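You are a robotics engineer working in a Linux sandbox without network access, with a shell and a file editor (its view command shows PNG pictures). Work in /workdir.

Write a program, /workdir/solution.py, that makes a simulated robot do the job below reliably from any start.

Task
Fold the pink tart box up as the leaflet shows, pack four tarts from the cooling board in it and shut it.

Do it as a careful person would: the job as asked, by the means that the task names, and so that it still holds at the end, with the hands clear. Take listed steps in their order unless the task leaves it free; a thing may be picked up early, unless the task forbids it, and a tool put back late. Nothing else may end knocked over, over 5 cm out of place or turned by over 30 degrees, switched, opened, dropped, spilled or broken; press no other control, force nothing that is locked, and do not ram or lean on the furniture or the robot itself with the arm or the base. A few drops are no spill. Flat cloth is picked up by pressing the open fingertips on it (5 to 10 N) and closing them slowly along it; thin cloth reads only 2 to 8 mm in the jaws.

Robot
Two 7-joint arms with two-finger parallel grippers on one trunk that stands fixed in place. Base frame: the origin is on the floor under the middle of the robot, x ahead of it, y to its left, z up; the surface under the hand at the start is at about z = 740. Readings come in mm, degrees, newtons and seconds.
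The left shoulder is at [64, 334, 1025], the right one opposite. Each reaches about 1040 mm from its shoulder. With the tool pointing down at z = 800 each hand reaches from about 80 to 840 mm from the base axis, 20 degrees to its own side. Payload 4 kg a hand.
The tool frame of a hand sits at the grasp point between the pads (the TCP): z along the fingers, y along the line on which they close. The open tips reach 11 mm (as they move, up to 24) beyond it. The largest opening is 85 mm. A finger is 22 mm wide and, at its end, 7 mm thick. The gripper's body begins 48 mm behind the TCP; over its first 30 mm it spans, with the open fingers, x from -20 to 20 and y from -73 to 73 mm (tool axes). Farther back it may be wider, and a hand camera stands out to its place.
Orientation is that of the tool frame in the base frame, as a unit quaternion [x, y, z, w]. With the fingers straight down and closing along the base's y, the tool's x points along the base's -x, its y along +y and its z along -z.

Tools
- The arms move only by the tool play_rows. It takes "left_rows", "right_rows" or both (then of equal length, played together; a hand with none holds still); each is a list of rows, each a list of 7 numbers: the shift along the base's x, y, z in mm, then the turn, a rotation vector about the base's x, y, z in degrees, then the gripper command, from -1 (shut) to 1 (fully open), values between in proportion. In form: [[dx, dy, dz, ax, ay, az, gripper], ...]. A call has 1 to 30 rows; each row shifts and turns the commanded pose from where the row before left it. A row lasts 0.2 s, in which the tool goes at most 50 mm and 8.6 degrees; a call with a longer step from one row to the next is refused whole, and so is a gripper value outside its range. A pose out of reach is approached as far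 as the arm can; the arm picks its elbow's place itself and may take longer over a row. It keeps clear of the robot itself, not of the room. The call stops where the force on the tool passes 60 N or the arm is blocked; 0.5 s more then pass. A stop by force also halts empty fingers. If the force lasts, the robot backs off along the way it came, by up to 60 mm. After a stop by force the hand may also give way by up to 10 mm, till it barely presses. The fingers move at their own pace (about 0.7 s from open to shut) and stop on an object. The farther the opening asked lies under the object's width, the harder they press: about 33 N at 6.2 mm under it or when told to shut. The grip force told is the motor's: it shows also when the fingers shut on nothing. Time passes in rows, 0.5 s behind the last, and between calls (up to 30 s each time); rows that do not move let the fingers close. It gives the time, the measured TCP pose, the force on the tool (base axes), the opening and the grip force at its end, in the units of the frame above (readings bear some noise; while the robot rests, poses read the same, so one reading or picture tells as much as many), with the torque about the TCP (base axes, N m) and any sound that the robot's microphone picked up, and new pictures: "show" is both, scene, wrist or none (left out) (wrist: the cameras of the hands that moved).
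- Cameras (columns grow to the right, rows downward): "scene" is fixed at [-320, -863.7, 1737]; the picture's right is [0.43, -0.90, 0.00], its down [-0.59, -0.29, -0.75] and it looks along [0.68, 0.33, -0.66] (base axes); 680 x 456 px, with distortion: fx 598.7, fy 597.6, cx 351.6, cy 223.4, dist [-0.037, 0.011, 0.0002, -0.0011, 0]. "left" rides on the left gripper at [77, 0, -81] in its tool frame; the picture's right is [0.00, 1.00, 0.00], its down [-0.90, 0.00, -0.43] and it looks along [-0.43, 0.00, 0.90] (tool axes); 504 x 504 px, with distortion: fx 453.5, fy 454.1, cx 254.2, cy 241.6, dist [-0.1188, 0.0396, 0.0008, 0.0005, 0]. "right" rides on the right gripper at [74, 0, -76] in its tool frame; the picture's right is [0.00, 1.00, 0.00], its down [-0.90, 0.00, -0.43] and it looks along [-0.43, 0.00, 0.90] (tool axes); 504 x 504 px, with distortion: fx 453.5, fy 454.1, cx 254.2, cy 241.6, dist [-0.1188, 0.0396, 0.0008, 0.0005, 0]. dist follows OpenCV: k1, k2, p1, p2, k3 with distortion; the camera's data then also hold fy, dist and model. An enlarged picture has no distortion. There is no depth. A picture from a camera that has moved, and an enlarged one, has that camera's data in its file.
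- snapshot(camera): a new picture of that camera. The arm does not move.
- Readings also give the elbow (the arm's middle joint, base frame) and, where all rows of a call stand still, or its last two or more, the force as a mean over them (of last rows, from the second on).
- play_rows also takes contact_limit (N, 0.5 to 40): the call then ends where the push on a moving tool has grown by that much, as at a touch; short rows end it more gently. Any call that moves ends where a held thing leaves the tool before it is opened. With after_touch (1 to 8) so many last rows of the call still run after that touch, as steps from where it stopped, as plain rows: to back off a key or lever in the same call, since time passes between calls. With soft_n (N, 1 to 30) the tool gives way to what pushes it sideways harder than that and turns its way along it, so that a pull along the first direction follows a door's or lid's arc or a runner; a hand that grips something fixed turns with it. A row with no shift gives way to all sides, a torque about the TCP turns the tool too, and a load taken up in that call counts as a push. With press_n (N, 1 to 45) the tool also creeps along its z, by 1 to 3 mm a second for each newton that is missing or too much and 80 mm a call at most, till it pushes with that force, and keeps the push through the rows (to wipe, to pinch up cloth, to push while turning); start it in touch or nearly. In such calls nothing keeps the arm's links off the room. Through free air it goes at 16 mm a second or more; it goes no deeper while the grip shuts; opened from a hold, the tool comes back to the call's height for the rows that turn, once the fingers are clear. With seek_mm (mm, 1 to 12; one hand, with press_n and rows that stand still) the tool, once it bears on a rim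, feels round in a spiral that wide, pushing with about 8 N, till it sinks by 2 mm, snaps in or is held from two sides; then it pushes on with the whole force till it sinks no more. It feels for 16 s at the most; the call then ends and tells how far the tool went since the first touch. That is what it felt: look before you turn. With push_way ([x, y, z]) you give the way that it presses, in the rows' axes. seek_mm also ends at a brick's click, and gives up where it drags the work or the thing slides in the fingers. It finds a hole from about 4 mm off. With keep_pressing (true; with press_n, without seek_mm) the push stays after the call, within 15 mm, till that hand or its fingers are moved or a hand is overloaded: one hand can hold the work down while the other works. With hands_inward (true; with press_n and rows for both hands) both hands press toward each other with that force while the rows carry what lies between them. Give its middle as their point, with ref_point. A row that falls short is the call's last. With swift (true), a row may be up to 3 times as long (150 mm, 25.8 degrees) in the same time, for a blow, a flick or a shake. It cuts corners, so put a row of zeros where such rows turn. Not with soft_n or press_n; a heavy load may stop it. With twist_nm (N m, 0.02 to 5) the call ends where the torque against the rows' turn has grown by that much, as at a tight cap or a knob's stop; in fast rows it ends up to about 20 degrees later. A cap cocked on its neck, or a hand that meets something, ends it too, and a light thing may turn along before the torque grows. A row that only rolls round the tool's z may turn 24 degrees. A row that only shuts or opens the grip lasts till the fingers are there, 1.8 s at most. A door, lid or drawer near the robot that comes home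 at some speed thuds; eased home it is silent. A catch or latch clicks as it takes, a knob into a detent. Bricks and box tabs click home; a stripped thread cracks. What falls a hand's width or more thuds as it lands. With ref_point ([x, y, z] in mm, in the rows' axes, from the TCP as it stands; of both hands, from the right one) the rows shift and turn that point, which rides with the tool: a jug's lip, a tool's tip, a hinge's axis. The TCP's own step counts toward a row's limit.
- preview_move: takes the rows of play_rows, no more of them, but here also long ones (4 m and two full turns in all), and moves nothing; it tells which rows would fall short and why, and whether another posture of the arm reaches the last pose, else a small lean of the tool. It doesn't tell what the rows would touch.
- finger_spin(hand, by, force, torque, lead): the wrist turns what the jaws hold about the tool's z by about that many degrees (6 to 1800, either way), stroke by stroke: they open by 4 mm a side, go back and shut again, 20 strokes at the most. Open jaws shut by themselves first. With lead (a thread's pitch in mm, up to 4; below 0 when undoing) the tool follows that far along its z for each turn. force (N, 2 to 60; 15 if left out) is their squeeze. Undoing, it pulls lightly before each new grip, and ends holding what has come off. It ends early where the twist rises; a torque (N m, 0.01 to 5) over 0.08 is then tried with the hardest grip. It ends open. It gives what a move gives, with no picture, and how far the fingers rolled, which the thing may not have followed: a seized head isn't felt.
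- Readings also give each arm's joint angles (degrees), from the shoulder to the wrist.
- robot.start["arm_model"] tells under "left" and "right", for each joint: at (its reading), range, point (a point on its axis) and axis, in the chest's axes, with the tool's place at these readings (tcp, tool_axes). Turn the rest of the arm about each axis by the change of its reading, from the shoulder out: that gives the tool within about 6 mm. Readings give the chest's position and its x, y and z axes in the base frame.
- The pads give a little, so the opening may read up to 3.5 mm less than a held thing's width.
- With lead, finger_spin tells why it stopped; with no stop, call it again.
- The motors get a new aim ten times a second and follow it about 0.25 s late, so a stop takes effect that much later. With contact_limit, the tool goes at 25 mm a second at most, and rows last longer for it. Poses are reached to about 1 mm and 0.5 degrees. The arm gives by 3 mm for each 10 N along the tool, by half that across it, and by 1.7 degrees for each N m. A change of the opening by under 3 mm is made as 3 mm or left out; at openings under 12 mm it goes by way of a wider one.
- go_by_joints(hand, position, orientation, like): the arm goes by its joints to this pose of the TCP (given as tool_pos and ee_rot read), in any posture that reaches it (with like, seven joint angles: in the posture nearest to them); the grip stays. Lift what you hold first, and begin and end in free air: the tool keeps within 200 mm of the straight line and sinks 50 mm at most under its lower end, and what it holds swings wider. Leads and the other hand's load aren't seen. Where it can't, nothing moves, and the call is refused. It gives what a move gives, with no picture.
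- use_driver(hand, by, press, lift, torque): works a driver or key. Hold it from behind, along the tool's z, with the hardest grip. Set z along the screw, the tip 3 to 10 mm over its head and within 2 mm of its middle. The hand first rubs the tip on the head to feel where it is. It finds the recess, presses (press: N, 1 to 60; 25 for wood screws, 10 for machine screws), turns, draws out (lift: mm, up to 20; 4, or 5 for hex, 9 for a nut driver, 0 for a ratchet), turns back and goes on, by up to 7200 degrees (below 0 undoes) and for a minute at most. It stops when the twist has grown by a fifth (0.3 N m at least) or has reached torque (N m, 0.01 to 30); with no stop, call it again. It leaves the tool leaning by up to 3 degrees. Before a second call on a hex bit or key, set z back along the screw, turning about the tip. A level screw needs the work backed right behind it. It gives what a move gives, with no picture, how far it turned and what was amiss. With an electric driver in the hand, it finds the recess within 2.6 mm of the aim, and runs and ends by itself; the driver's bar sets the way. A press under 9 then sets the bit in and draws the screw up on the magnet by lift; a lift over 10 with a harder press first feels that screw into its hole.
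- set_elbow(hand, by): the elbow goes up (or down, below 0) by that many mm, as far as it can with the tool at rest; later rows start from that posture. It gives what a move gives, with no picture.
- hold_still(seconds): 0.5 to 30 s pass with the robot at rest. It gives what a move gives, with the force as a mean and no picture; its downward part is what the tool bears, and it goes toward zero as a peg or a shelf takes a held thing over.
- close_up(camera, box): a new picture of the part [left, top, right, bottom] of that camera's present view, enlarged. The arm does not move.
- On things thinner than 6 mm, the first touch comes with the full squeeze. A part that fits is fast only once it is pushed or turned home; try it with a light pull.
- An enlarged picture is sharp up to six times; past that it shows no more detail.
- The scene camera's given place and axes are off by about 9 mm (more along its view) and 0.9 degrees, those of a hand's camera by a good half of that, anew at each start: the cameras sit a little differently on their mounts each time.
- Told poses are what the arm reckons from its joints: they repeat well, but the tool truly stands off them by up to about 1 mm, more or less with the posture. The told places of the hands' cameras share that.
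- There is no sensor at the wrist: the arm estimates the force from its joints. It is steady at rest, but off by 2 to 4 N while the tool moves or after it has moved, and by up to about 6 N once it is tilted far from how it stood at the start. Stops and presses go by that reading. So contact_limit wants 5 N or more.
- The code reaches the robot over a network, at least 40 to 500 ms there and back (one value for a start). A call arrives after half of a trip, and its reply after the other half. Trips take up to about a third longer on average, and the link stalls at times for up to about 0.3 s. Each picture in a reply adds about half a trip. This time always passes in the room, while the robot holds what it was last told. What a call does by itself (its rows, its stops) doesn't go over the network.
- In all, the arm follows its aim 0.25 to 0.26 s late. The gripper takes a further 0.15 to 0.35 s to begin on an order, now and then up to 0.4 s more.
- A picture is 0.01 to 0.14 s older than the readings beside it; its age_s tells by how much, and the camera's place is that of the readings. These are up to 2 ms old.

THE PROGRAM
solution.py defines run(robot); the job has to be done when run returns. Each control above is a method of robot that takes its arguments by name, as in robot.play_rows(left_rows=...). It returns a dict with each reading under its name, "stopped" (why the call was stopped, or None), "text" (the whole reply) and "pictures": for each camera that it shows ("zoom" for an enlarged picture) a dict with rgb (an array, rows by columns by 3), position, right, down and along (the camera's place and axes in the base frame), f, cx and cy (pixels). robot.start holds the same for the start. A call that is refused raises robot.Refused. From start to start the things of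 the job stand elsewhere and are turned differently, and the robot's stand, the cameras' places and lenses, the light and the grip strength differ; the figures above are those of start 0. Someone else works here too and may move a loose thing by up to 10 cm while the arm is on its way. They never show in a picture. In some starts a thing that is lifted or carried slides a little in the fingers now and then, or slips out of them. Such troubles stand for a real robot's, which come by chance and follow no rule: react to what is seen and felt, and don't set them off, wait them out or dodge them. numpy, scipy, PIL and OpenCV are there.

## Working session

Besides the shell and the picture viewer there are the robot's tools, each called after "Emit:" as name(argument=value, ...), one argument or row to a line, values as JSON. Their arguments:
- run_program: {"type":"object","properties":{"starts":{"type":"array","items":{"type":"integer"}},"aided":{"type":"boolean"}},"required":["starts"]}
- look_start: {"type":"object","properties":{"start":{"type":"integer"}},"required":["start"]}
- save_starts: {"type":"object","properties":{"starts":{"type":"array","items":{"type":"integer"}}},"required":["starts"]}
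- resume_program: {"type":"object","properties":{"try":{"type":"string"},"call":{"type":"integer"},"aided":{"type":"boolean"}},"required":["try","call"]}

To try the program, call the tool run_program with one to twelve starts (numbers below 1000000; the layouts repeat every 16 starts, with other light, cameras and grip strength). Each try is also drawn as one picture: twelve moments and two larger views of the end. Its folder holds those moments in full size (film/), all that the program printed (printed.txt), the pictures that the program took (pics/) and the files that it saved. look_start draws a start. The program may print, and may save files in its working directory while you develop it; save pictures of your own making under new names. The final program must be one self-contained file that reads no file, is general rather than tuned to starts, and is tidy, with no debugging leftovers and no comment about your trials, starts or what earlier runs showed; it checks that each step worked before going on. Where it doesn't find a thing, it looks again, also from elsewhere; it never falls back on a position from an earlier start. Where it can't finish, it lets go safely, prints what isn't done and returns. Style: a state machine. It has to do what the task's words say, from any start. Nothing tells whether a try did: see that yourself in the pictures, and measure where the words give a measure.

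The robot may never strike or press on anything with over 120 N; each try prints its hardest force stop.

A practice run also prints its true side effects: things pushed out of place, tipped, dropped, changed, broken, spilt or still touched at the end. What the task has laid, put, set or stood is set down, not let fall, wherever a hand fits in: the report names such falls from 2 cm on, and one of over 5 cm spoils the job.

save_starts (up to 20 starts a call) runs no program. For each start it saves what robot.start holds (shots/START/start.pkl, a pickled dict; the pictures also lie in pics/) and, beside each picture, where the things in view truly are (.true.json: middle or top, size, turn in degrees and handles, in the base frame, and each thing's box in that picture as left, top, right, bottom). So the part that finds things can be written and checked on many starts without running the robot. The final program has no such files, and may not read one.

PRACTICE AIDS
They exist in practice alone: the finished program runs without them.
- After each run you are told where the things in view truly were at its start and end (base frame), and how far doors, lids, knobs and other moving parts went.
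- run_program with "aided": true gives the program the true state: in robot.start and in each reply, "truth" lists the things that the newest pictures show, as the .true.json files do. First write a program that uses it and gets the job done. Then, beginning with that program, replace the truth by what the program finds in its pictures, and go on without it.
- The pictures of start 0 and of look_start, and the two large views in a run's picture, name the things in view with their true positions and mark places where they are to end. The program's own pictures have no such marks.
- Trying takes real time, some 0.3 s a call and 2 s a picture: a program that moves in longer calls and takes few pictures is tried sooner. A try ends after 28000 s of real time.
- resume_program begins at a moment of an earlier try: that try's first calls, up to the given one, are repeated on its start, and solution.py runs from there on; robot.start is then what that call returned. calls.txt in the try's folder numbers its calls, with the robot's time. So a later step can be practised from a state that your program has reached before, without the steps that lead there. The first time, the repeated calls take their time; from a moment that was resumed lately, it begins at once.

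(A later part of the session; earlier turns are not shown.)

```bash
cd /workdir && cat src/b_sight.py
```

```text
class Card:
    """The blank as hinged slabs: pink on both faces and not pink on the cut edges."""

    CELL, CORNER, SHAPE = 0.25, vec(-130, -185), (2040, 1040)

    def __init__(self):
        self.labels = np.zeros(self.SHAPE, np.uint8)
        rows = []
        for index, panel in enumerate(PANELS.values()):
            cells = np.round((panel.outline - self.CORNER) / self.CELL - 0.5).astype(np.int32)
            cv2.fillPoly(self.labels, [cells], index + 1)
            for a, b in zip(panel.outline, np.roll(panel.outline, -1, 0)):
                count = int(np.linalg.norm(b - a) / 4.5)
                rows += [(index, *(a + (b - a) * (k + 0.5) / count), z, *unit(b - a), 0)
                         for k in range(count) for z in (0, CARD)]
        rows = np.array(rows)
        self.owner, self.points, self.tangents = rows[:, 0].astype(int), rows[:, 1:4], rows[:, 4:]

    @staticmethod
    def placements(state):
        """Turn and shift that take each panel from the flat blank to its place."""
        placed = {}
        for name, panel in PANELS.items():
            if panel.parent is None:
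                placed[name] = turn(UP * state['yaw']), vec(state['x'], state['y'], state['z'])
            else:
                axes, shift = placed[panel.parent]
                fold = turn(vec(panel.out[1], -panel.out[0], 0) * state[name])
                placed[name] = axes @ fold, shift + axes @ (panel.hinge - fold @ panel.hinge)
        return tuple(np.array(part) for part in zip(*placed.values()))

    def edge_points(self, placements, chosen):
        axes, shifts = (part[self.owner[chosen]] for part in placements)
        return (np.einsum('nij,nj->ni', axes, self.points[chosen]) + shifts,
                np.einsum('nij,nj->ni', axes, self.tangents[chosen]))

    def label_at(self, points):
        cells = np.clip((points[:, :2] - self.CORNER) / self.CELL, 0, vec(*self.SHAPE[::-1]) - 1)
        return self.labels[cells[:, 1].astype(int), cells[:, 0].astype(int)]

    def cast(self, placements, eye, targets):
        """Whether each ray from the eye meets pink first, and how far off it meets card."""
        rays = targets - eye
        rays /= np.linalg.norm(rays, axis=1, keepdims=True)
        pink, depth = np.zeros(len(rays), bool), np.full(len(rays), np.inf)
        for label, (axes, shift) in enumerate(zip(*placements), 1):
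            start, way = (eye - shift) @ axes, rays @ axes
            near = CARD if start[2] > CARD / 2 else 0.0
            entered = None
            for z in np.linspace(near, CARD - near, 4):
                along = (z - start[2]) / np.where(np.abs(way[:, 2]) < 1e-6, 1e-6, way[:, 2])
                found = self.label_at(start + way * along[:, None])
                entered = found > 0 if entered is None else entered
                hit = (found == label) & (along > 0) & (along < depth)
                pink[hit], depth[hit] = entered[hit], along[hit]
        return pink, depth

    def contours(self, placements, view, chosen):
        """Those of the chosen edge points that part pink from the rest in a view: their indices,
        their pixels and the picture directions that point out of the pink."""
        points, tangents = self.edge_points(placements, chosen)
        sight = points - view.eye
        across = np.cross(tangents, sight)
        across *= 0.8 / (np.linalg.norm(across, axis=1, keepdims=True) + 1e-9)
        pink, depth = (part.reshape(2, -1) for part in self.cast(
            placements, view.eye, np.vstack([points - across, points + across])))
        pixels = view.project(points)
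        keep = ((pink[0] != pink[1]) & (view.sample(view.clear, pixels) > 0.99)
                & (depth.min(0) > np.linalg.norm(sight, axis=1) - 8))
        ahead = view.project(points + tangents) - pixels
        normals = ahead[:, ::-1] * (1, -1) / (np.linalg.norm(ahead, axis=1, keepdims=True) + 1e-9)
        side = ((view.project(points + across) - pixels) * normals).sum(1)
        normals *= (np.sign(side) * np.where(pink[0], 1, -1))[:, None]
        return chosen[keep], pixels[keep], normals[keep]


# --------------------------------------------------------------------------------- seeing

OFF_PICTURE = -9999.0


class View:
    """One picture, its camera and how pink each pixel is."""

    def __init__(self, camera, picture, hidden=()):
        self.camera, self.picture = camera, picture
        self.told_axes = np.array([picture[key] for key in ('right', 'down', 'along')], float).T
        self.eye, self.axes = vec(*picture['position']), self.told_axes
        self.rgb = cv2.GaussianBlur(np.asarray(picture['rgb'], np.float32), (0, 0), 0.7)
        red, green, blue = cv2.split(self.rgb)
        total = red + green + blue + 30
        tint = (red + blue - 2 * green) / total
        counts, steps = np.histogram(tint[total > 150], 24, (-0.06, 0.045))
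        neutral = float(steps[np.convolve(counts, (1, 2, 1), 'same').argmax()] + 0.002)
        self.pinkness = (tint - neutral) * total
        self.pink = np.clip((tint - neutral - 0.02) / 0.05, 0, 1)
        self.clear = np.zeros(total.shape, np.float32)
        self.clear[4:-4, 4:-4] = 1
        for corners in hidden:
            pixels = self.project(corners, 25)
            if (pixels != OFF_PICTURE).all():
                cv2.fillConvexPoly(self.clear, cv2.convexHull(np.round(pixels).astype(np.int32)), 0)
        self.evidence = (2 * self.pink - 1) * self.clear

    def mount(self, state):
        """Take in the camera's offsets from its told place."""
        offsets = [state.get((self.camera, k), 0) for k in range(6)]
        self.eye = self.picture['position'] + self.told_axes @ offsets[:3]
        self.axes = self.told_axes @ turn(offsets[3:])

    def project(self, points, widest=1.0):
        local = (points - self.eye) @ self.axes
        flat = local[..., :2] / np.maximum(local[..., 2:], 1e-3)
        x, y = flat[..., 0], flat[..., 1]
        k1, k2, p1, p2, k3 = self.picture.get('dist', np.zeros(5))
        r2 = np.minimum(x * x + y * y, 1.0)
        scale = 1 + r2 * (k1 + r2 * (k2 + r2 * k3))
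        u = x * scale + 2 * p1 * x * y + p2 * (r2 + 2 * x * x)
        v = y * scale + 2 * p2 * x * y + p1 * (r2 + 2 * y * y)
        pixels = np.stack([self.picture['f'] * u + self.picture['cx'],
                           self.picture.get('fy', self.picture['f']) * v + self.picture['cy']], -1)
        return np.where((x * x + y * y < widest)[..., None], pixels, OFF_PICTURE)

    @staticmethod
    def sample(image, pixels):
        """The image's values at these pixels, zero outside it."""
        if pixels.size == 0:
            return np.zeros(pixels.shape[:-1] + image.shape[2:])
        grid = pixels.astype(np.float32)
        values = cv2.remap(image, grid if grid.ndim == 3 else grid[None], None, cv2.INTER_LINEAR)
        return values if grid.ndim == 3 else values[0]


def level_grid(frame, xs, ys, z=0.0):
    """Base frame points of a level grid; its rows run along the frame's x."""
    x, y = np.meshgrid(xs, ys)
    return frame.to_base(np.stack([x, y, np.full(x.shape, float(z))], -1))


class Sight:
    """What is known of the box's place, its fold angles and the cameras' mounts. Each entry of
    unsure gives ranges of angles for hinges that have to be searched for together."""

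    def __init__(self, table_height):
        self.card = Card()
        self.state = {'x': 0.0, 'y': 0.0, 'z': table_height, 'yaw': 0.0,
                      **{name: 0.0 for name in HINGES}}
        self.unsure = ()

    @property
    def box(self):
        return Frame([self.state[key] for key in 'xyz'], self.state['yaw'])

    def measure(self, view, reach, panels=tuple(PANELS)):
        """Pair the model's contours with the steps in pinkness up to reach pixels away."""
        view.mount(self.state)
        wanted = np.array([name in panels for name in PANELS])[self.card.owner]
        chosen, pixels, normals = self.card.contours(
            Card.placements(self.state), view, np.flatnonzero(wanted))
        offsets = np.arange(-reach - 1.5, reach + 1.6, 0.5)
        line = pixels[:, None] + normals[:, None] * offsets[:, None]
        amount, share = view.sample(view.pinkness, line), view.sample(view.pink, line)
        drop, offsets = amount[:, :-4] - amount[:, 4:], offsets[2:-2]
        merit = ((share[:, :-4] - share[:, 4:] + drop / 60)
                 * np.exp(-0.5 * (offsets / (0.8 * reach)) ** 2))
        best = offsets[merit.argmax(1)][:, None]
        weights = np.maximum(drop, 0) ** 2 * (np.abs(offsets - best) <= 1.5) + 1e-9
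        shift = (weights * offsets).sum(1) / weights.sum(1)
        found = merit.max(1, initial=0) > 0.3
        return chosen[found], (pixels + normals * shift[:, None])[found], normals[found], len(found)

    def misfit(self, state, views, pairs):
        placements, parts = Card.placements(state), []
        for view, (chosen, pixels, normals, _) in zip(views, pairs):
            view.mount(state)
            points = self.card.edge_points(placements, chosen)[0]
            parts.append(((view.project(points) - pixels) * normals).sum(1))
        return np.concatenate(parts)

    def fit(self, views, spreads, reaches=(10, 6, 3, 2)):
        """Adjust the named parts of the state, each held to its present value by its spread.
        Returns for each view the share of the model's contour that is found in place."""
        names = list(spreads)
        prior = np.array([self.state.setdefault(name, 0.0) for name in names])
        stiffness = np.array([spreads[name] for name in names], float) ** -2
        for reach in reaches:
            pairs = [self.measure(view, reach) for view in views]
            errors = self.misfit(self.state, views, pairs)
            slopes = np.stack([
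                self.misfit({**self.state, name: self.state[name] + 0.01}, views, pairs) - errors
                for name in names], 1) / 0.01
            now, step = np.array([self.state[name] for name in names]), np.zeros(len(names))
            for _ in range(6):
                weighted = slopes.T * 0.2 / (1 + ((errors + slopes @ step) * 4 / reach) ** 2)
                step = np.linalg.solve(weighted @ slopes + np.diag(stiffness),
                                       stiffness * (prior - now) - weighted @ errors)
            self.state.update(zip(names, now + step))
        return [float((np.abs(self.misfit(self.state, [view], [pair])) < 1.5).sum()
                      / max(pair[3], 40)) for view, pair in zip(views, pairs)]

    def cover(self, view):
        """By how many pixels the pink outweighs the rest within the model's outline."""
        inside = np.zeros(view.clear.shape, np.uint8)
        for panel, axes, shift in zip(PANELS.values(), *Card.placements(self.state)):
            pixels = view.project(panel.outline @ axes.T[:2] + axes[:, 2] * CARD / 2 + shift, 25)
            if (pixels != OFF_PICTURE).all():
                cv2.fillPoly(inside, [np.round(pixels).astype(np.int32)], 1)
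        return float(view.evidence[inside > 0].sum())

    def scan(self, view, ranges):
        """Set these hinges to the angles, out of their ranges, that explain the picture best."""
        panels, expected = carried_by(ranges), tuple(self.state[name] for name in ranges)

        def merit(angles):
            self.state.update(zip(ranges, angles))
            pair = self.measure(view, 3, panels)
            close = np.exp(-0.5 * (self.misfit(self.state, [view], [pair]) / 2.5) ** 2).sum()
            return close - 0.4 * pair[3] + self.cover(view) / 150

        choices = [expected, *itertools.product(*ranges.values())]
        self.state.update(zip(ranges, max(choices, key=merit)))

    def locate(self, views, radius, turns):
        """Search round the present place for where the model's pink shape matches the pictures.
        Returns the share of that shape that was seen to match."""
        cell, box = 4.0, self.box
        near, wide = (np.arange(-count, count + 1) * cell for count in (92, 92 + int(radius / cell)))
        evidence, seen = 0, 0
        for view in views:
            view.mount(self.state)
            pixels = view.project(level_grid(box, wide, wide, CARD))
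            evidence += view.sample(view.evidence, pixels)
            seen += view.sample(view.clear, pixels)
        evidence = (evidence / np.maximum(seen, 1)).astype(np.float32)
        targets = level_grid(box, near, near, CARD).reshape(-1, 3)
        shape = self.card.cast(Card.placements(self.state), views[0].eye, targets)[0]
        shape = shape.reshape(len(near), -1).astype(np.float32)
        template = 2 * shape - cv2.dilate(shape, np.ones((15, 15)))
        results = []
        for angle in turns:
            turned = cv2.warpAffine(
                template, cv2.getRotationMatrix2D((92, 92), -float(angle), 1), template.shape)
            _, score, _, (i, j) = cv2.minMaxLoc(cv2.matchTemplate(evidence, turned, cv2.TM_CCORR))
            results.append((score, wide[i + 92], wide[j + 92], angle))
        score, x, y, angle = max(results)
        self.state['x'], self.state['y'], _ = box.to_base((x, y, 0))
        self.state['yaw'] = wrap(box.yaw + angle)
        return score / np.abs(template).sum()

    def track(self, view):
        """Bring the state up to a new picture, searching for the unsure hinges and, if the box is
        not where it was, ever more widely for its place. Returns whether it was recognised."""
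        place, before, results = {'x': 8, 'y': 8, 'yaw': 4}, dict(self.state), []
        for search in ('here', 'near', 'far'):
            self.state.update(before)
            if search == 'far':
                self.locate([view], 130, range(-40, 41, 3))
            if search != 'here':
                self.fit([view], place, (20, 12, 6, 3))
            for ranges in self.unsure * min(len(self.unsure), 2):
                self.scan(view, ranges)
            folded = {name: 3 for name in HINGES if abs(self.state[name]) > 2}
            self.fit([view], {**place, **folded}, (8, 5, 3, 2))
            share = self.fit([view], place, (2,))[0]
            results.append((share - 0.03 * len(results), dict(self.state)))
            if share > 0.75:
                break
        self.share, state = max(results, key=lambda result: result[0])
        self.state.update(state if self.share > 0.4 else before)
        return self.share > 0.4


def colours(view, pixels):
    """Log brightness and two hues at these pixels."""
    red, green, blue = np.moveaxis(view.sample(view.rgb, pixels), -1, 0)
    total = red + green + blue + 30
    return np.dstack([np.log(total), (red - green) / total, (green - blue) / total])


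class Table:
    """The table's near edge and the free room on it, from several views of the flat blank.

    Only what lies in the table's plane stays in place from view to view. The frame has its origin
    on the edge and its x axis pointing off the table.
    """

    CELL = 2.0
    SPAN = np.arange(-500, 500.1, CELL)

    def __init__(self, sight, views):
        middle = sight.box.to_base((0, 55, 0))
        self.ground = Frame(middle, bearing(-middle))
        grid = level_grid(self.ground, self.SPAN, self.SPAN)
        card = sight.card.label_at(sight.box.from_base(grid).reshape(-1, 3)).reshape(grid.shape[:2])
        away = cv2.distanceTransform((card == 0).astype(np.uint8), cv2.DIST_L2, 5) * self.CELL
        pictures, valid = [], []
        for view in views:
            view.mount(sight.state)
            pixels = view.project(grid)
            pictures.append(colours(view, pixels))
            valid.append(cv2.erode(view.sample(view.clear, pixels), np.ones((5, 5))) > 0.99)
        pictures, valid = np.array(pictures), np.array(valid) & (away > 7)
        beside = valid & (away < 30)
        pictures -= np.median(pictures[beside], 0)
        hue = np.linalg.norm(pictures[..., 1:], axis=-1)
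        plain = np.exp(-(hue / 0.035) ** 2 - (pictures[..., 0] / 0.45) ** 2)
        plain = np.where(valid, plain, 0).sum(0) / np.maximum(valid.sum(0), 1)
        self.frame = self.find_edge(pictures, valid, plain)
        coloured = np.where(valid, hue > 0.06, True).all(0) & valid.any(0)
        coloured &= self.frame.from_base(grid)[..., 0] < -5
        coloured = cv2.morphologyEx(coloured.astype(np.uint8), cv2.MORPH_OPEN, np.ones((4, 4)))
        self.room = np.minimum(cv2.distanceTransform(1 - coloured, cv2.DIST_L2, 5) * self.CELL, 500)

    def find_edge(self, pictures, valid, plain):
        """The line that has the most steps from the table's colour along it and no bare table
        beyond it, as a frame. Its support is the length, in cells, that speaks for it."""
        pictures = [cv2.GaussianBlur(picture * (1, 4, 4), (0, 0), 1.0) for picture in pictures]
        down, right = np.array([np.gradient(picture, axis=(0, 1)) for picture in pictures]).swapaxes(0, 1)
        steps = np.sqrt((down ** 2 + right ** 2).sum(-1))
        bare = (plain > 0.6) & (np.where(valid, steps, 0).max(0) < 0.03)
        bare = self.SPAN[::2][np.argwhere(cv2.erode(bare.astype(np.uint8), np.ones((5, 5)))[::2, ::2])[:, ::-1]]
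        steps = np.where(valid, steps, np.inf).min(0)
        rows, columns = np.nonzero(valid.any(0) & (steps > 0.015))
        twice = ((right + 1j * down) ** 2).sum(-1)[:, rows, columns]
        facing = np.angle((twice / (np.abs(twice) + 1e-4) * valid[:, rows, columns]).sum(0)) / 2
        inner = np.round([rows - 5 * np.sin(facing), columns - 5 * np.cos(facing)]).astype(int)
        strength = np.tanh(steps[rows, columns] / 0.06) * plain[tuple(inner.clip(0, len(plain) - 1))]
        points = np.stack([self.SPAN[columns], self.SPAN[rows]], 1)
        lines = []
        for angle in np.arange(-65, 65, 0.5):
            offsets = points @ cos_sin(angle)
            weights = strength * np.cos(facing - np.radians(angle)) ** 16 * (offsets > 15)
            votes = np.convolve(np.bincount(np.abs(offsets / 2).astype(int), weights, 360), (1, 2, 1), 'same')
            before = np.searchsorted(np.sort(bare @ cos_sin(angle)), 2 * np.arange(360))
            votes *= np.exp((before - len(bare)) / (0.03 * len(bare) + 1)) / 4
            near = weights * steps[rows, columns] * (np.abs(offsets - 2 * votes.argmax() - 1) < 5)
            lines.append((votes.max(), angle, near + 1e-12))
        self.support, angle, weights = max(lines, key=lambda line: line[0])
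        centre = np.average(points, 0, weights)
        normal = np.linalg.eigh(np.cov(points.T, aweights=weights))[1][:, 0]
        normal *= np.sign(normal @ cos_sin(angle))
        return Frame(self.ground.to_base((*centre, 0)), self.ground.yaw + bearing(normal))

    def room_at(self, points):
        """Distance from points of the table's frame to the nearest thing on the table."""
        local = self.ground.from_base(self.frame.to_base(points))[..., :2]
        cells = np.clip(np.round((local - self.SPAN[0]) / self.CELL), 0, len(self.SPAN) - 1)
        return self.room[cells[..., 1].astype(int), cells[..., 0].astype(int)]


def find_tarts(view, centre, radius, cell=1.5):
    """Tarts, as (merit, middle of the top), whose tops lie at the height of centre and round it.
    A tart is a golden rim round red jam round a golden star."""
    span = np.arange(-radius - 30, radius + 30, cell)
    grid = level_grid(Frame(centre), span, span)
    pixels = view.project(grid)
    hues, clear = colours(view, pixels), view.sample(view.clear, pixels)
    red = np.clip((hues[..., 1] - hues[..., 2] - 0.14) / 0.1, 0, 1)
    gold = np.clip((hues[..., 2] - 0.07) / 0.06, 0, 1) * np.clip(hues[..., 1] / 0.05, 0, 1)
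    offsets = np.arange(-int(32 / cell), int(32 / cell) + 1) * cell
    distance = np.hypot(*np.meshgrid(offsets, offsets))

    def ring(image, inner, outer):
        kernel = np.clip(np.minimum(distance - inner, outer - distance) / cell + 0.5, 0, 1)
        kernel /= kernel.sum()
        return (cv2.filter2D(image * clear, -1, kernel)
                / np.maximum(cv2.filter2D(clear, -1, kernel), 0.7)).clip(0)

    merit = (ring(red, 14, 21) * ring(gold, 22.5, 25.5) * ring(gold, -1, 6)) ** (1 / 3)
    tarts = []
    while merit.max() > 0.45:
        top = grid[np.unravel_index(merit.argmax(), merit.shape)]
        apart = np.linalg.norm(grid - top, axis=-1)
        weights = np.maximum(merit - 0.9 * merit.max(), 0) * (apart < 10)
        tarts.append((merit.max(), (grid * weights[..., None]).sum((0, 1)) / weights.sum()))
        merit[apart < 40] = 0
    return tarts
```

```bash
cd /workdir && cat src/c_arm.py src/d_push.py
```

```text
# --------------------------------------------------------------------------------- the hands

TIP = 24.4
UPPER_ARM, FOREARM, WRIST = 421.0, 314.0, 309.0
NEAREST, FARTHEST = 290.0, 690.0
COLUMN, LINK = 165.0, 150.0
WIDE = 85.0
Pose = namedtuple('Pose', 'position axes opening', defaults=(None, None, None))
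PAUSE = Pose()

TIP_CORNERS = np.array([(x, y, TIP) for x in (-11, 11) for y in (-8, 8)])
FINGER_SKIN = np.array(
    [(x, side * np.interp(back, (0, 37, 51, 88), (8, 13, 30, 62)), TIP - back)
     for back in np.arange(0, 60, 0.5) for x in (-11, 11) for side in (-1, 1)]
    + [(x, y, TIP) for x in np.linspace(-11, 11, 23) for y in (-8, 8)]
    + [(x, y, TIP) for x in (-11, 11) for y in np.linspace(-8, 8, 17)])


def tip_length(opening):
    """How far the fingertips reach beyond the TCP at this opening."""
    return np.sqrt(57.5 ** 2 - (opening / 2 - 5.7) ** 2) - 32.8


def tool(tilt=0.0, toward=0.0, camera=None):
    """Tool axes pointing down, the wrist leaning by tilt toward a heading. The camera is on the
    upper side unless its heading is given."""
    c, s = cos_sin(tilt)
    z = -(heading(toward) * s + UP * c)
    x = heading(toward + 180 if camera is None else camera)
    x = unit(x - z * (x @ z))
    return np.stack([x, np.cross(z, x), z], 1)


def lowest_point(axes):
    """From the TCP to the middle of the lowest part of the shut fingertips."""
    corners = TIP_CORNERS @ axes.T
    weights = np.exp(5 * (corners[:, 2].min() - corners[:, 2]))
    return weights @ corners / weights.sum()


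def jaws(upper, lower, x, lean):
    """The pose that sets the two fingertips' corners at these (y, z) places of the plane at x,
    with the wrist leaning toward +x."""
    upper, lower = vec(x, *upper), vec(x, *lower)
    opening = np.linalg.norm(upper - lower)
    ahead = np.cross(upper - lower, (1, 0, 0)) / opening
    c, s = cos_sin(lean)
    z, camera = ahead * c - vec(s, 0, 0), -ahead * s - vec(c, 0, 0)
    axes = np.stack([camera, np.cross(z, camera), z], 1)
    return Pose((upper + lower) / 2 - axes @ vec(-11, 0, tip_length(opening)), axes, opening)


class Crease:
    """A panel that turns about a hinge point from the direction out toward the direction inward.
    No part of it lies beyond length, above top or past right."""

    def __init__(self, hinge, out, inward, length, top=np.inf, right=np.inf):
        self.hinge, self.out, self.inward = vec(*hinge), vec(*out), vec(*inward)
        self.length, self.limits = length, vec(right, np.inf, top)

    def directions(self, angle):
        c, s = cos_sin(angle)
        return c * self.out + s * self.inward, c * self.inward - s * self.out

    def touch(self, axes, angle, radius):
        """The pose in which the shut fingers lie against the outer face at this fold angle."""
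        along, normal = self.directions(angle)
        axis = np.cross(along, normal)
        corners = TIP_CORNERS @ axes.T
        weights = np.exp(corners @ normal / 2)
        position = (along * (radius - weights @ corners @ along / weights.sum())
                    - axis * (axes[:, 2] @ axis) * TIP)
        skin = position + FINGER_SKIN @ axes.T
        skin = skin[(skin @ along <= self.length) & (skin + self.hinge <= self.limits).all(1)]
        return Pose(self.hinge + position - normal * ((skin @ normal).max() + CARD / 2), axes)

    def angle_at(self, pose):
        """The fold angle to which the shut fingers push the panel in this pose."""
        skin = pose.position + FINGER_SKIN @ pose.axes.T - self.hinge
        u, v = skin @ self.out, skin @ self.inward
        radii = np.maximum(np.hypot(u, v), CARD)
        angles = np.degrees(np.arctan2(v, u) + np.arcsin(CARD / 2 / radii))
        return angles[radii <= self.length].max(initial=0)


def shifted(pose, *shift):
    return pose._replace(position=pose.position + shift)


def backed(pose, distance):
    return pose._replace(position=pose.position - pose.axes[:, 2] * distance)


def in_base(frame, pose):
    return pose._replace(position=frame.to_base(pose.position), axes=frame.axes @ pose.axes)


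class Arm:
    """One arm. Its poses are given in a level frame of the caller's choice. check_load is called
    when the robot reports that a held thing has left the fingers."""

    def __init__(self, robot, readings, side, check_load):
        self.robot, self.readings, self.side, self.check_load = robot, readings, side, check_load
        model, chest = readings['arm_model'][side], np.array(readings['chest axes'], float)
        self.shoulder = readings['chest position'] + vec(*model['point'][1]) @ chest
        self.roll_sense = np.sign(vec(*model['axis'][6]) @ model['tool_axes'][2])
        self.opening = min(self.read('width'), WIDE)
        self.other, self.holding, self.clicks = None, None, 0
        self.settle()

    def read(self, name):
        return self.readings[f'{self.side}_{name}']

    def pose(self, frame=BASE):
        """The measured pose."""
        axes = Rotation.from_quat(self.read('ee_rot')).as_matrix()
        return Pose(frame.from_base(self.read('tool_pos')), frame.axes.T @ axes, self.read('width'))

    def force(self, frame):
        return vec(*self.read('force')) @ frame.axes

    def settle(self):
        """Count further rows from the measured pose; right only in free air or after a stop."""
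        self.position, self.axes, _ = self.pose()

    def note(self, reply):
        self.readings.update(reply)
        self.clicks += ''.join(re.findall('heard:.*', reply['text'])).count('click')
        return reply

    def wait(self, seconds):
        self.note(self.robot.hold_still(seconds=seconds))

    def links(self):
        """Points along the upper arm and the forearm."""
        elbow, wrist = vec(*self.read('elbow')), backed(self.pose(), WRIST).position
        return np.vstack([np.linspace(self.shoulder, elbow, 12), np.linspace(elbow, wrist, 9)])

    def strain(self, frame, poses, farthest=FARTHEST):
        """By how much the wrist would be too near to the shoulder, too far from it, or too near to
        the other arm: to its column, and to its links while it holds the card."""
        wrists = frame.to_base([backed(pose, WRIST).position for pose in poses])
        spans = np.linalg.norm(wrists - self.shoulder, axis=1)
        lacks = [0, NEAREST - spans.min(), spans.max() - farthest,
                 COLUMN - np.linalg.norm((wrists - self.other.shoulder)[:, :2], axis=1).min()]
        if self.other.holding:
            lacks.append(LINK - np.linalg.norm(wrists[:, None] - self.other.links(), axis=2).min())
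        return max(lacks)

    def homeward(self, frame, point):
        """The heading from a point toward the shoulder."""
        return bearing(frame.from_base(self.shoulder) - point)

    def stance(self, frame, points, tilts, headings, camera=None):
        """Tool axes with which the fingertips reach all these points. The tilts and the headings
        of the lean are each given as (wanted, least, most)."""
        def cost(lean):
            axes = tool(*lean, camera)
            poses = [backed(Pose(vec(*point), axes), TIP) for point in points]
            return (abs(lean[0] - tilts[0]) + 0.4 * abs(lean[1] - headings[0])
                    + 3 * self.strain(frame, poses))

        leans = itertools.product(np.arange(tilts[1], tilts[2] + 1, 2),
                                  np.arange(headings[1], headings[2] + 1, 5))
        return tool(*min([(tilts[0], headings[0]), *leans], key=cost), camera)

    def rows_to(self, goals):
        """The rows that lead from the commanded pose through these base frame poses."""
        starts = [Pose(self.position, self.axes), *goals]
        rows = [[*(goal.position - start.position), *turn_vector(goal.axes @ start.axes.T),
                 np.clip(goal.opening / 42.6 - 1, -1, 1)] for start, goal in zip(starts, goals)]
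        return {self.side + '_rows': np.array(rows).tolist()}

    def move(self, frame, way, step=45.0, swing=8.0, **options):
        """Go through these poses in straight rows. Returns whether a touch ended the move."""
        self.holding = None
        goals, (position, axes, opening) = [], (self.position, self.axes, self.opening)
        for pose in way:
            shift = np.zeros(3) if pose.position is None else frame.to_base(pose.position) - position
            spin = np.zeros(3) if pose.axes is None else turn_vector(frame.axes @ pose.axes @ axes.T)
            opening = opening if pose.opening is None else pose.opening
            count = int(max(np.linalg.norm(shift) / step, np.linalg.norm(spin) / swing) - 1e-6) + 1
            goals += [Pose(position + shift * k / count, turn(spin * k / count) @ axes, opening)
                      for k in range(1, count + 1)]
            position, axes, _ = goals[-1]
        rows, done = self.rows_to(goals[:30]), min(len(goals), 30)
        reply = self.note(self.robot.play_rows(**rows, **options))
        self.position, self.axes, self.opening = goals[done - 1]
        stop = reply['stopped'] or ''
        short = any('out of reach' in key for key in reply)
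        if stop or short:
            self.settle()
        if 'left the tool' in stop:
            done = int(re.search(r'row (\d+)', stop).group(1))
            self.opening = goals[done - 1].opening
            self.check_load(self)
        elif 'as much as was asked' in stop:
            return True
        elif stop or short:
            raise Failure(f'the {self.side} arm stopped: {stop or "out of reach"}')
        return bool(goals[done:]) and self.move(BASE, goals[done:], step, swing, **options)

    def touches(self, frame, pose, limit, step=45.0):
        """Go slowly to a pose and return whether something is in the way. A stop that leaves no
        force behind is an error of the force estimate."""
        before = self.force(BASE)
        for _ in range(8):
            if not self.move(frame, [pose], step, contact_limit=limit):
                return False
            if np.linalg.norm(self.force(BASE) - before) > 0.55 * limit:
                break
            if np.linalg.norm(self.pose(frame).position - pose.position) < 5:
                return self.move(frame, [pose])
        return True

    def roll_of(self, pose):
        """The tool's roll from where its camera faces away from the shoulder."""
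        out = backed(pose, WRIST).position - self.shoulder
        across = np.cross(UP, out) @ pose.axes
        return np.degrees(np.arctan2(-across[0], -across[1]))

    def route(self, frame, goal):
        """Base frame poses from here to the goal that roll the way which keeps the last joint in
        its range, and that pass round the shoulder."""
        self.settle()
        start, end = Pose(self.position, self.axes), in_base(frame, goal)
        normal = np.cross(start.axes[:, 2], end.axes[:, 2])
        sine = np.linalg.norm(normal) + 1e-12
        tilt = normal / sine * np.degrees(np.arctan2(sine, start.axes[:, 2] @ end.axes[:, 2]))
        twist = turn_vector((turn(tilt) @ start.axes).T @ end.axes)[2]
        joint = self.roll_sense * self.read('joint angles')[6]
        needed = self.roll_of(end) - joint - wrap(self.roll_of(start) - joint)
        twist = needed + wrap(twist - needed)
        shift = end.position - start.position
        count = int(max(np.hypot(twist, np.linalg.norm(tilt)) / 7.9, np.linalg.norm(shift) / 44)) + 1
        way = []
        for share in np.arange(1, count + 1) / count:
            pose = Pose(start.position + shift * share,
                        turn(tilt * share) @ start.axes @ turn(UP * twist * share), goal.opening)
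            out = backed(pose, WRIST).position - self.shoulder
            lack = max(265 - np.linalg.norm(out), 0) * (share < 1)
            way.append(shifted(pose, *(unit(out * (1, 1, 0)) * lack)))
        return way

    def travel(self, frame, goal):
        """Go through free air."""
        self.lift_elbow()
        for attempt in range(3):
            try:
                self.move(BASE, self.route(frame, goal) + [PAUSE])
                return self.settle()
            except Failure as failure:
                if attempt == 2 or 'out of reach' not in str(failure):
                    raise

    def reaches(self, frame, way):
        """Whether the arm could travel to the first pose and go on through the others."""
        goals = self.route(frame, way[0])[::-2][::-1] + [in_base(frame, pose) for pose in way[1:]]
        rows = self.rows_to([goal._replace(opening=self.opening) for goal in goals[:30]])
        return 'fall short' not in self.robot.preview_move(**rows)['text']

    def postures(self):
        """The two sets of joint angles that give the present pose with the elbow up."""
        pose = self.pose()
        out = backed(pose, WRIST).position - self.shoulder
        cosine = (out @ out - UPPER_ARM ** 2 - FOREARM ** 2) / (2 * UPPER_ARM * FOREARM)
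        elbow = np.degrees(np.arccos(np.clip(cosine, -1, 1)))
        pitch = (bearing((out[2], np.hypot(*out[:2])))
                 - bearing(vec(UPPER_ARM, 0, 0) + FOREARM * heading(elbow)))
        forearm = turn(UP * bearing(out)) @ turn((0, pitch + elbow, 0))
        swivel, bend, roll = Rotation.from_matrix(forearm.T @ pose.axes).as_euler('ZYZ', degrees=True)
        upper = -bearing(out), pitch, 0, elbow
        return (vec(*upper, swivel, bend, wrap(roll + 180)), vec(*upper, wrap(swivel + 180), -bend, roll))

    def straighten(self, turn_over=False):
        """Change to the elbow-up posture with the wrist far from its limits, or turned over."""
        now = vec(*self.read('joint angles'))[[4, 6]] * turn_over
        like = (max if turn_over else min)(self.postures(), key=lambda angles: np.abs(angles[[4, 6]] - now).max())
        self.note(self.robot.go_by_joints(hand=self.side, position=self.read('tool_pos'),
                                          orientation=self.read('ee_rot'), like=like.tolist()))
        self.settle()

    def lift_elbow(self):
        if 30 < abs(self.read('joint angles')[2]) < 120:
            self.note(self.robot.set_elbow(hand=self.side, by=400))
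            self.settle()

    def rise(self, frame, height):
        """Lift the tool straight up to this height, if it is lower."""
        self.settle()
        here = self.pose(frame)
        if here.position[2] < height - 1:
            lift = height - here.position[2]
            self.move(frame, [shifted(Pose(here.position), 0, 0, dz) for dz in (min(8, lift), lift)])
            self.settle()

    def outline(self, whole):
        """Corners of boxes that enclose the fingers, or the whole hand, in the base frame."""
        position, axes, opening = self.pose()
        half, tip = opening / 2, tip_length(opening) + 2
        boxes = [((-13, 13), (sign * (half - 2), sign * (half + 15)), (tip - 45, tip))
                 for sign in (-1, 1)]
        boxes += [((-20, 20), (sign * half, sign * 75), (-50, tip - 38)) for sign in (-1, 1)]
        if whole:
            boxes += [((-22, 22), (-75, 75), (-90, -35)), ((-60, 42), (-42, 42), (-170, -70)),
                      ((40, 92), (-20, 20), (-110, -62)), ((-50, 80), (-50, 50), (-230, -140))]
        return [np.array(list(itertools.product(*box)), float) @ axes.T + position for box in boxes]


# --------------------------------------------------------------------------------- pushing

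OVERHANG_EDGE = 40.0
Push = namedtuple('Push', 'start direction length axes result')


class Pusher:
    """Plans fingertip pushes that bring the box to where its right side overhangs the table.

    Places are (x, y, yaw in radians) of the box's friction centre in the table's frame. The
    fingertip is taken to stick to the card, and the table's friction to resist turning as if it
    acted at the radius of gyration.
    """

    CENTRE, GYRATION = 55j, 135.0
    RUN_UP, STEP, STEPS = 12.0, 3.0, 40

    def __init__(self, sight, table, arm):
        self.table, self.arm = table, arm
        middle = table.frame.from_base(sight.box.to_base((0, self.CENTRE.imag, 0)))
        self.place = complex(*middle[:2]), np.radians(wrap(sight.box.yaw - table.frame.yaw))
        points = sight.card.edge_points(Card.placements(sight.state), np.arange(len(sight.card.owner)))[0]
        hull = cv2.convexHull(sight.box.from_base(points)[:, :2].astype(np.float32))[:, 0]
        hull = hull[:, 0] + 1j * hull[:, 1] - self.CENTRE
        run = np.r_[0, np.cumsum(np.abs(np.roll(hull, -1) - hull))]
        self.rim = np.interp(np.arange(0, run[-1], 30), run, np.r_[hull, hull[0]])
        self.handles = self.list_handles(sight.state)
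        self.goal = self.choose_goal()

    def choose_goal(self):
        """A place along the edge with room round the box, not too near either shoulder."""
        shifts = np.arange(-150, 151, 5)
        middles = (self.place[0].imag + shifts) * 1j - OVERHANG_EDGE
        merit = np.minimum(self.room(middles[:, None] + self.rim).min(1), 25) - 0.1 * np.abs(shifts)
        for arm, enough in ((self.arm, 430), (self.arm.other, 570)):
            shoulder = complex(*self.table.frame.from_base(arm.shoulder)[:2])
            merit += 0.5 * np.minimum(np.abs(middles - self.CENTRE - shoulder), enough)
        return middles[merit.argmax()].imag

    @staticmethod
    def list_handles(state):
        """Where the box can be pushed as it is folded now: point, inward direction and height."""
        handles = []
        for side, sign in (('left', -1), ('right', 1)):
            if state[side + ' side'] < 20:
                handles += [(sign * 119 + 1j * y, -sign, 0) for y in (-100, -55, -15, 20, 55, 95)]
            else:
                x = 78 + 44 * max(cos_sin(state[side + ' side'])[0], 0)
                handles += [(sign * x + 1j * y, -sign, 44) for y in (-60, -20, 20, 60)]
            if state['back wall'] < 10:
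                flat = state[side + ' wing'] < 20
                handles += [(sign * (107 if flat else 74) + 1j * y, -sign, 0 if flat else 35)
                            for y in (185, 242)]
        if state['front wall'] < 10:
            handles += [(x - 175j, 1j, 0) for x in (-42, 42)] + [(-172.5j, 1j, 0)]
        elif state['inner wall'] > 70:
            handles += [(x - 83j, 1j, 44) for x in (-50, 0, 50)]
        if state['back wall'] < 10 and state['flap'] < 20:
            handles += [(x + 313j, -1j, 0) for x in (-35, 35)]
        return handles

    def room(self, points):
        return self.table.room_at(np.stack([points.real, points.imag, 0 * points.real], -1))

    def miss(self, middle, yaw):
        astray = np.maximum(np.abs(middle.imag - self.goal) - 8, 0)
        return np.sqrt((middle.real + OVERHANG_EDGE) ** 2 + (160 * yaw) ** 2 + (0.7 * astray) ** 2)

    def outcomes(self, middle, yaw, points, normals, directions, step):
        """Places after each step of each push from each place, and which of them are safe."""
        spin = np.exp(1j * yaw)[:, None]
        way, first = directions * spin, middle[:, None] + self.rim * spin
        landing = middle[:, None] + points * spin - way * (self.RUN_UP + 11)
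        safe = self.room(landing) > np.where(points.imag > 80, 70, 17)
        first_room = self.room(first).min(1)[:, None] - 1.5
        deepest = np.minimum(first.real.min(1), -190)[:, None] - 12
        middle, yaw, start = middle[:, None], yaw[:, None], yaw[:, None]
        track = []
        for pushed in np.arange(step, self.STEP * self.STEPS + 1, step):
            least_room = np.minimum(first_room, 5 + 0.2 * pushed)
            lever = points * np.exp(1j * yaw)
            inertia, moment = self.GYRATION ** 2 + np.abs(lever) ** 2, lever.conj() * way
            slide = (self.GYRATION ** 2 * way + moment.real * lever) / inertia
            middle, yaw = middle + slide * step, yaw + moment.imag / inertia * step
            rim = middle[..., None] + self.rim * np.exp(1j * yaw)[..., None]
            safe = (safe & (np.abs(np.angle(slide / normals / np.exp(1j * yaw))) < np.radians(40))
                    & (np.abs(yaw - start) < np.radians(25)) & (rim.real.min(-1) > deepest)
                    & ((middle.real < -25) | (slide.real < 0)) & (self.room(rim).min(-1) > least_room)
                    & ((landing.real < -20) | ((middle + lever).real > 18)))
            track.append((middle, yaw, safe))
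        return (np.stack(part, -1) for part in zip(*track))

    def tool_for(self, point, direction):
        """Axes with which the arm can make this push, or None. Behind the box the tool leans
        forward, to keep the camera off what stands there."""
        ends = [vec(spot.real, spot.imag, 0) for spot in (point - 25 * direction, point + 40 * direction)]
        ahead = np.degrees(np.angle(direction))
        trailing = abs(wrap(ahead - self.arm.homeward(self.table.frame, ends[0]))) < 90
        for tilt in (0, 15, 25, 35)[int(direction.real > 0.5):3 + int(trailing)]:
            axes = tool(tilt, ahead, ahead + 180 * trailing)
            poses = [Pose(end - lowest_point(axes) + UP * z, axes) for end in ends for z in (0, 60)]
            if self.arm.strain(self.table.frame, poses) == 0:
                return axes
        return None

    def plan(self):
        """The first of the two pushes that together come nearest to the goal."""
        middle, yaw = self.place
        spin, options = np.exp(1j * yaw), []
        for (point, normal, height), slant in itertools.product(self.handles, (-25, 0, 25)):
            point, direction = point - self.CENTRE, normal * np.exp(1j * np.radians(slant))
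            axes = self.tool_for(middle + point * spin, direction * spin)
            if axes is not None:
                options.append((point, normal, direction, height, axes, abs(slant)))
        if not options:
            raise Failure('the box is out of reach')
        *pushes, heights, tools, slants = (np.array(part) for part in zip(*options))
        middles, yaws, safe = (part[0] for part in self.outcomes(
            np.array([middle]), np.array([yaw]), *pushes, self.STEP))
        misses = np.where(safe, self.miss(middles, yaws), np.inf)
        costs = misses.copy()
        which, when = np.nonzero(safe & (np.arange(self.STEPS) % 4 == 3))
        if len(which):
            *places, fine = self.outcomes(middles[which, when], yaws[which, when], *pushes, 2 * self.STEP)
            later = np.where(fine, self.miss(*places), np.inf).min((1, 2))
            costs[which, when] = np.minimum(costs[which, when], later + 4 + 0.12 * misses[which, when])
        costs += 0.03 * slants[:, None]
        best, steps = np.unravel_index(costs.argmin(), costs.shape)
        if not safe[best, steps]:
            raise Failure('no push is free')
        point, _, direction, height, axes, _ = options[best]
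        slant = np.angle(direction / options[best][1])
        front = 11 * (axes[2, 2] < -0.999) + max(height, 2) * np.hypot(*axes[:2, 2]) / -axes[2, 2]
        start = middle + (point - direction * (self.RUN_UP + front + 8 * abs(np.tan(slant)))) * spin
        origin = middles[best, steps] - self.CENTRE * np.exp(1j * yaws[best, steps])
        return Push(vec(start.real, start.imag, 0), heading(np.degrees(np.angle(direction * spin))),
                    self.RUN_UP + (steps + 1) * self.STEP, axes,
                    (vec(origin.real, origin.imag, 0), np.degrees(yaws[best, steps])))
```

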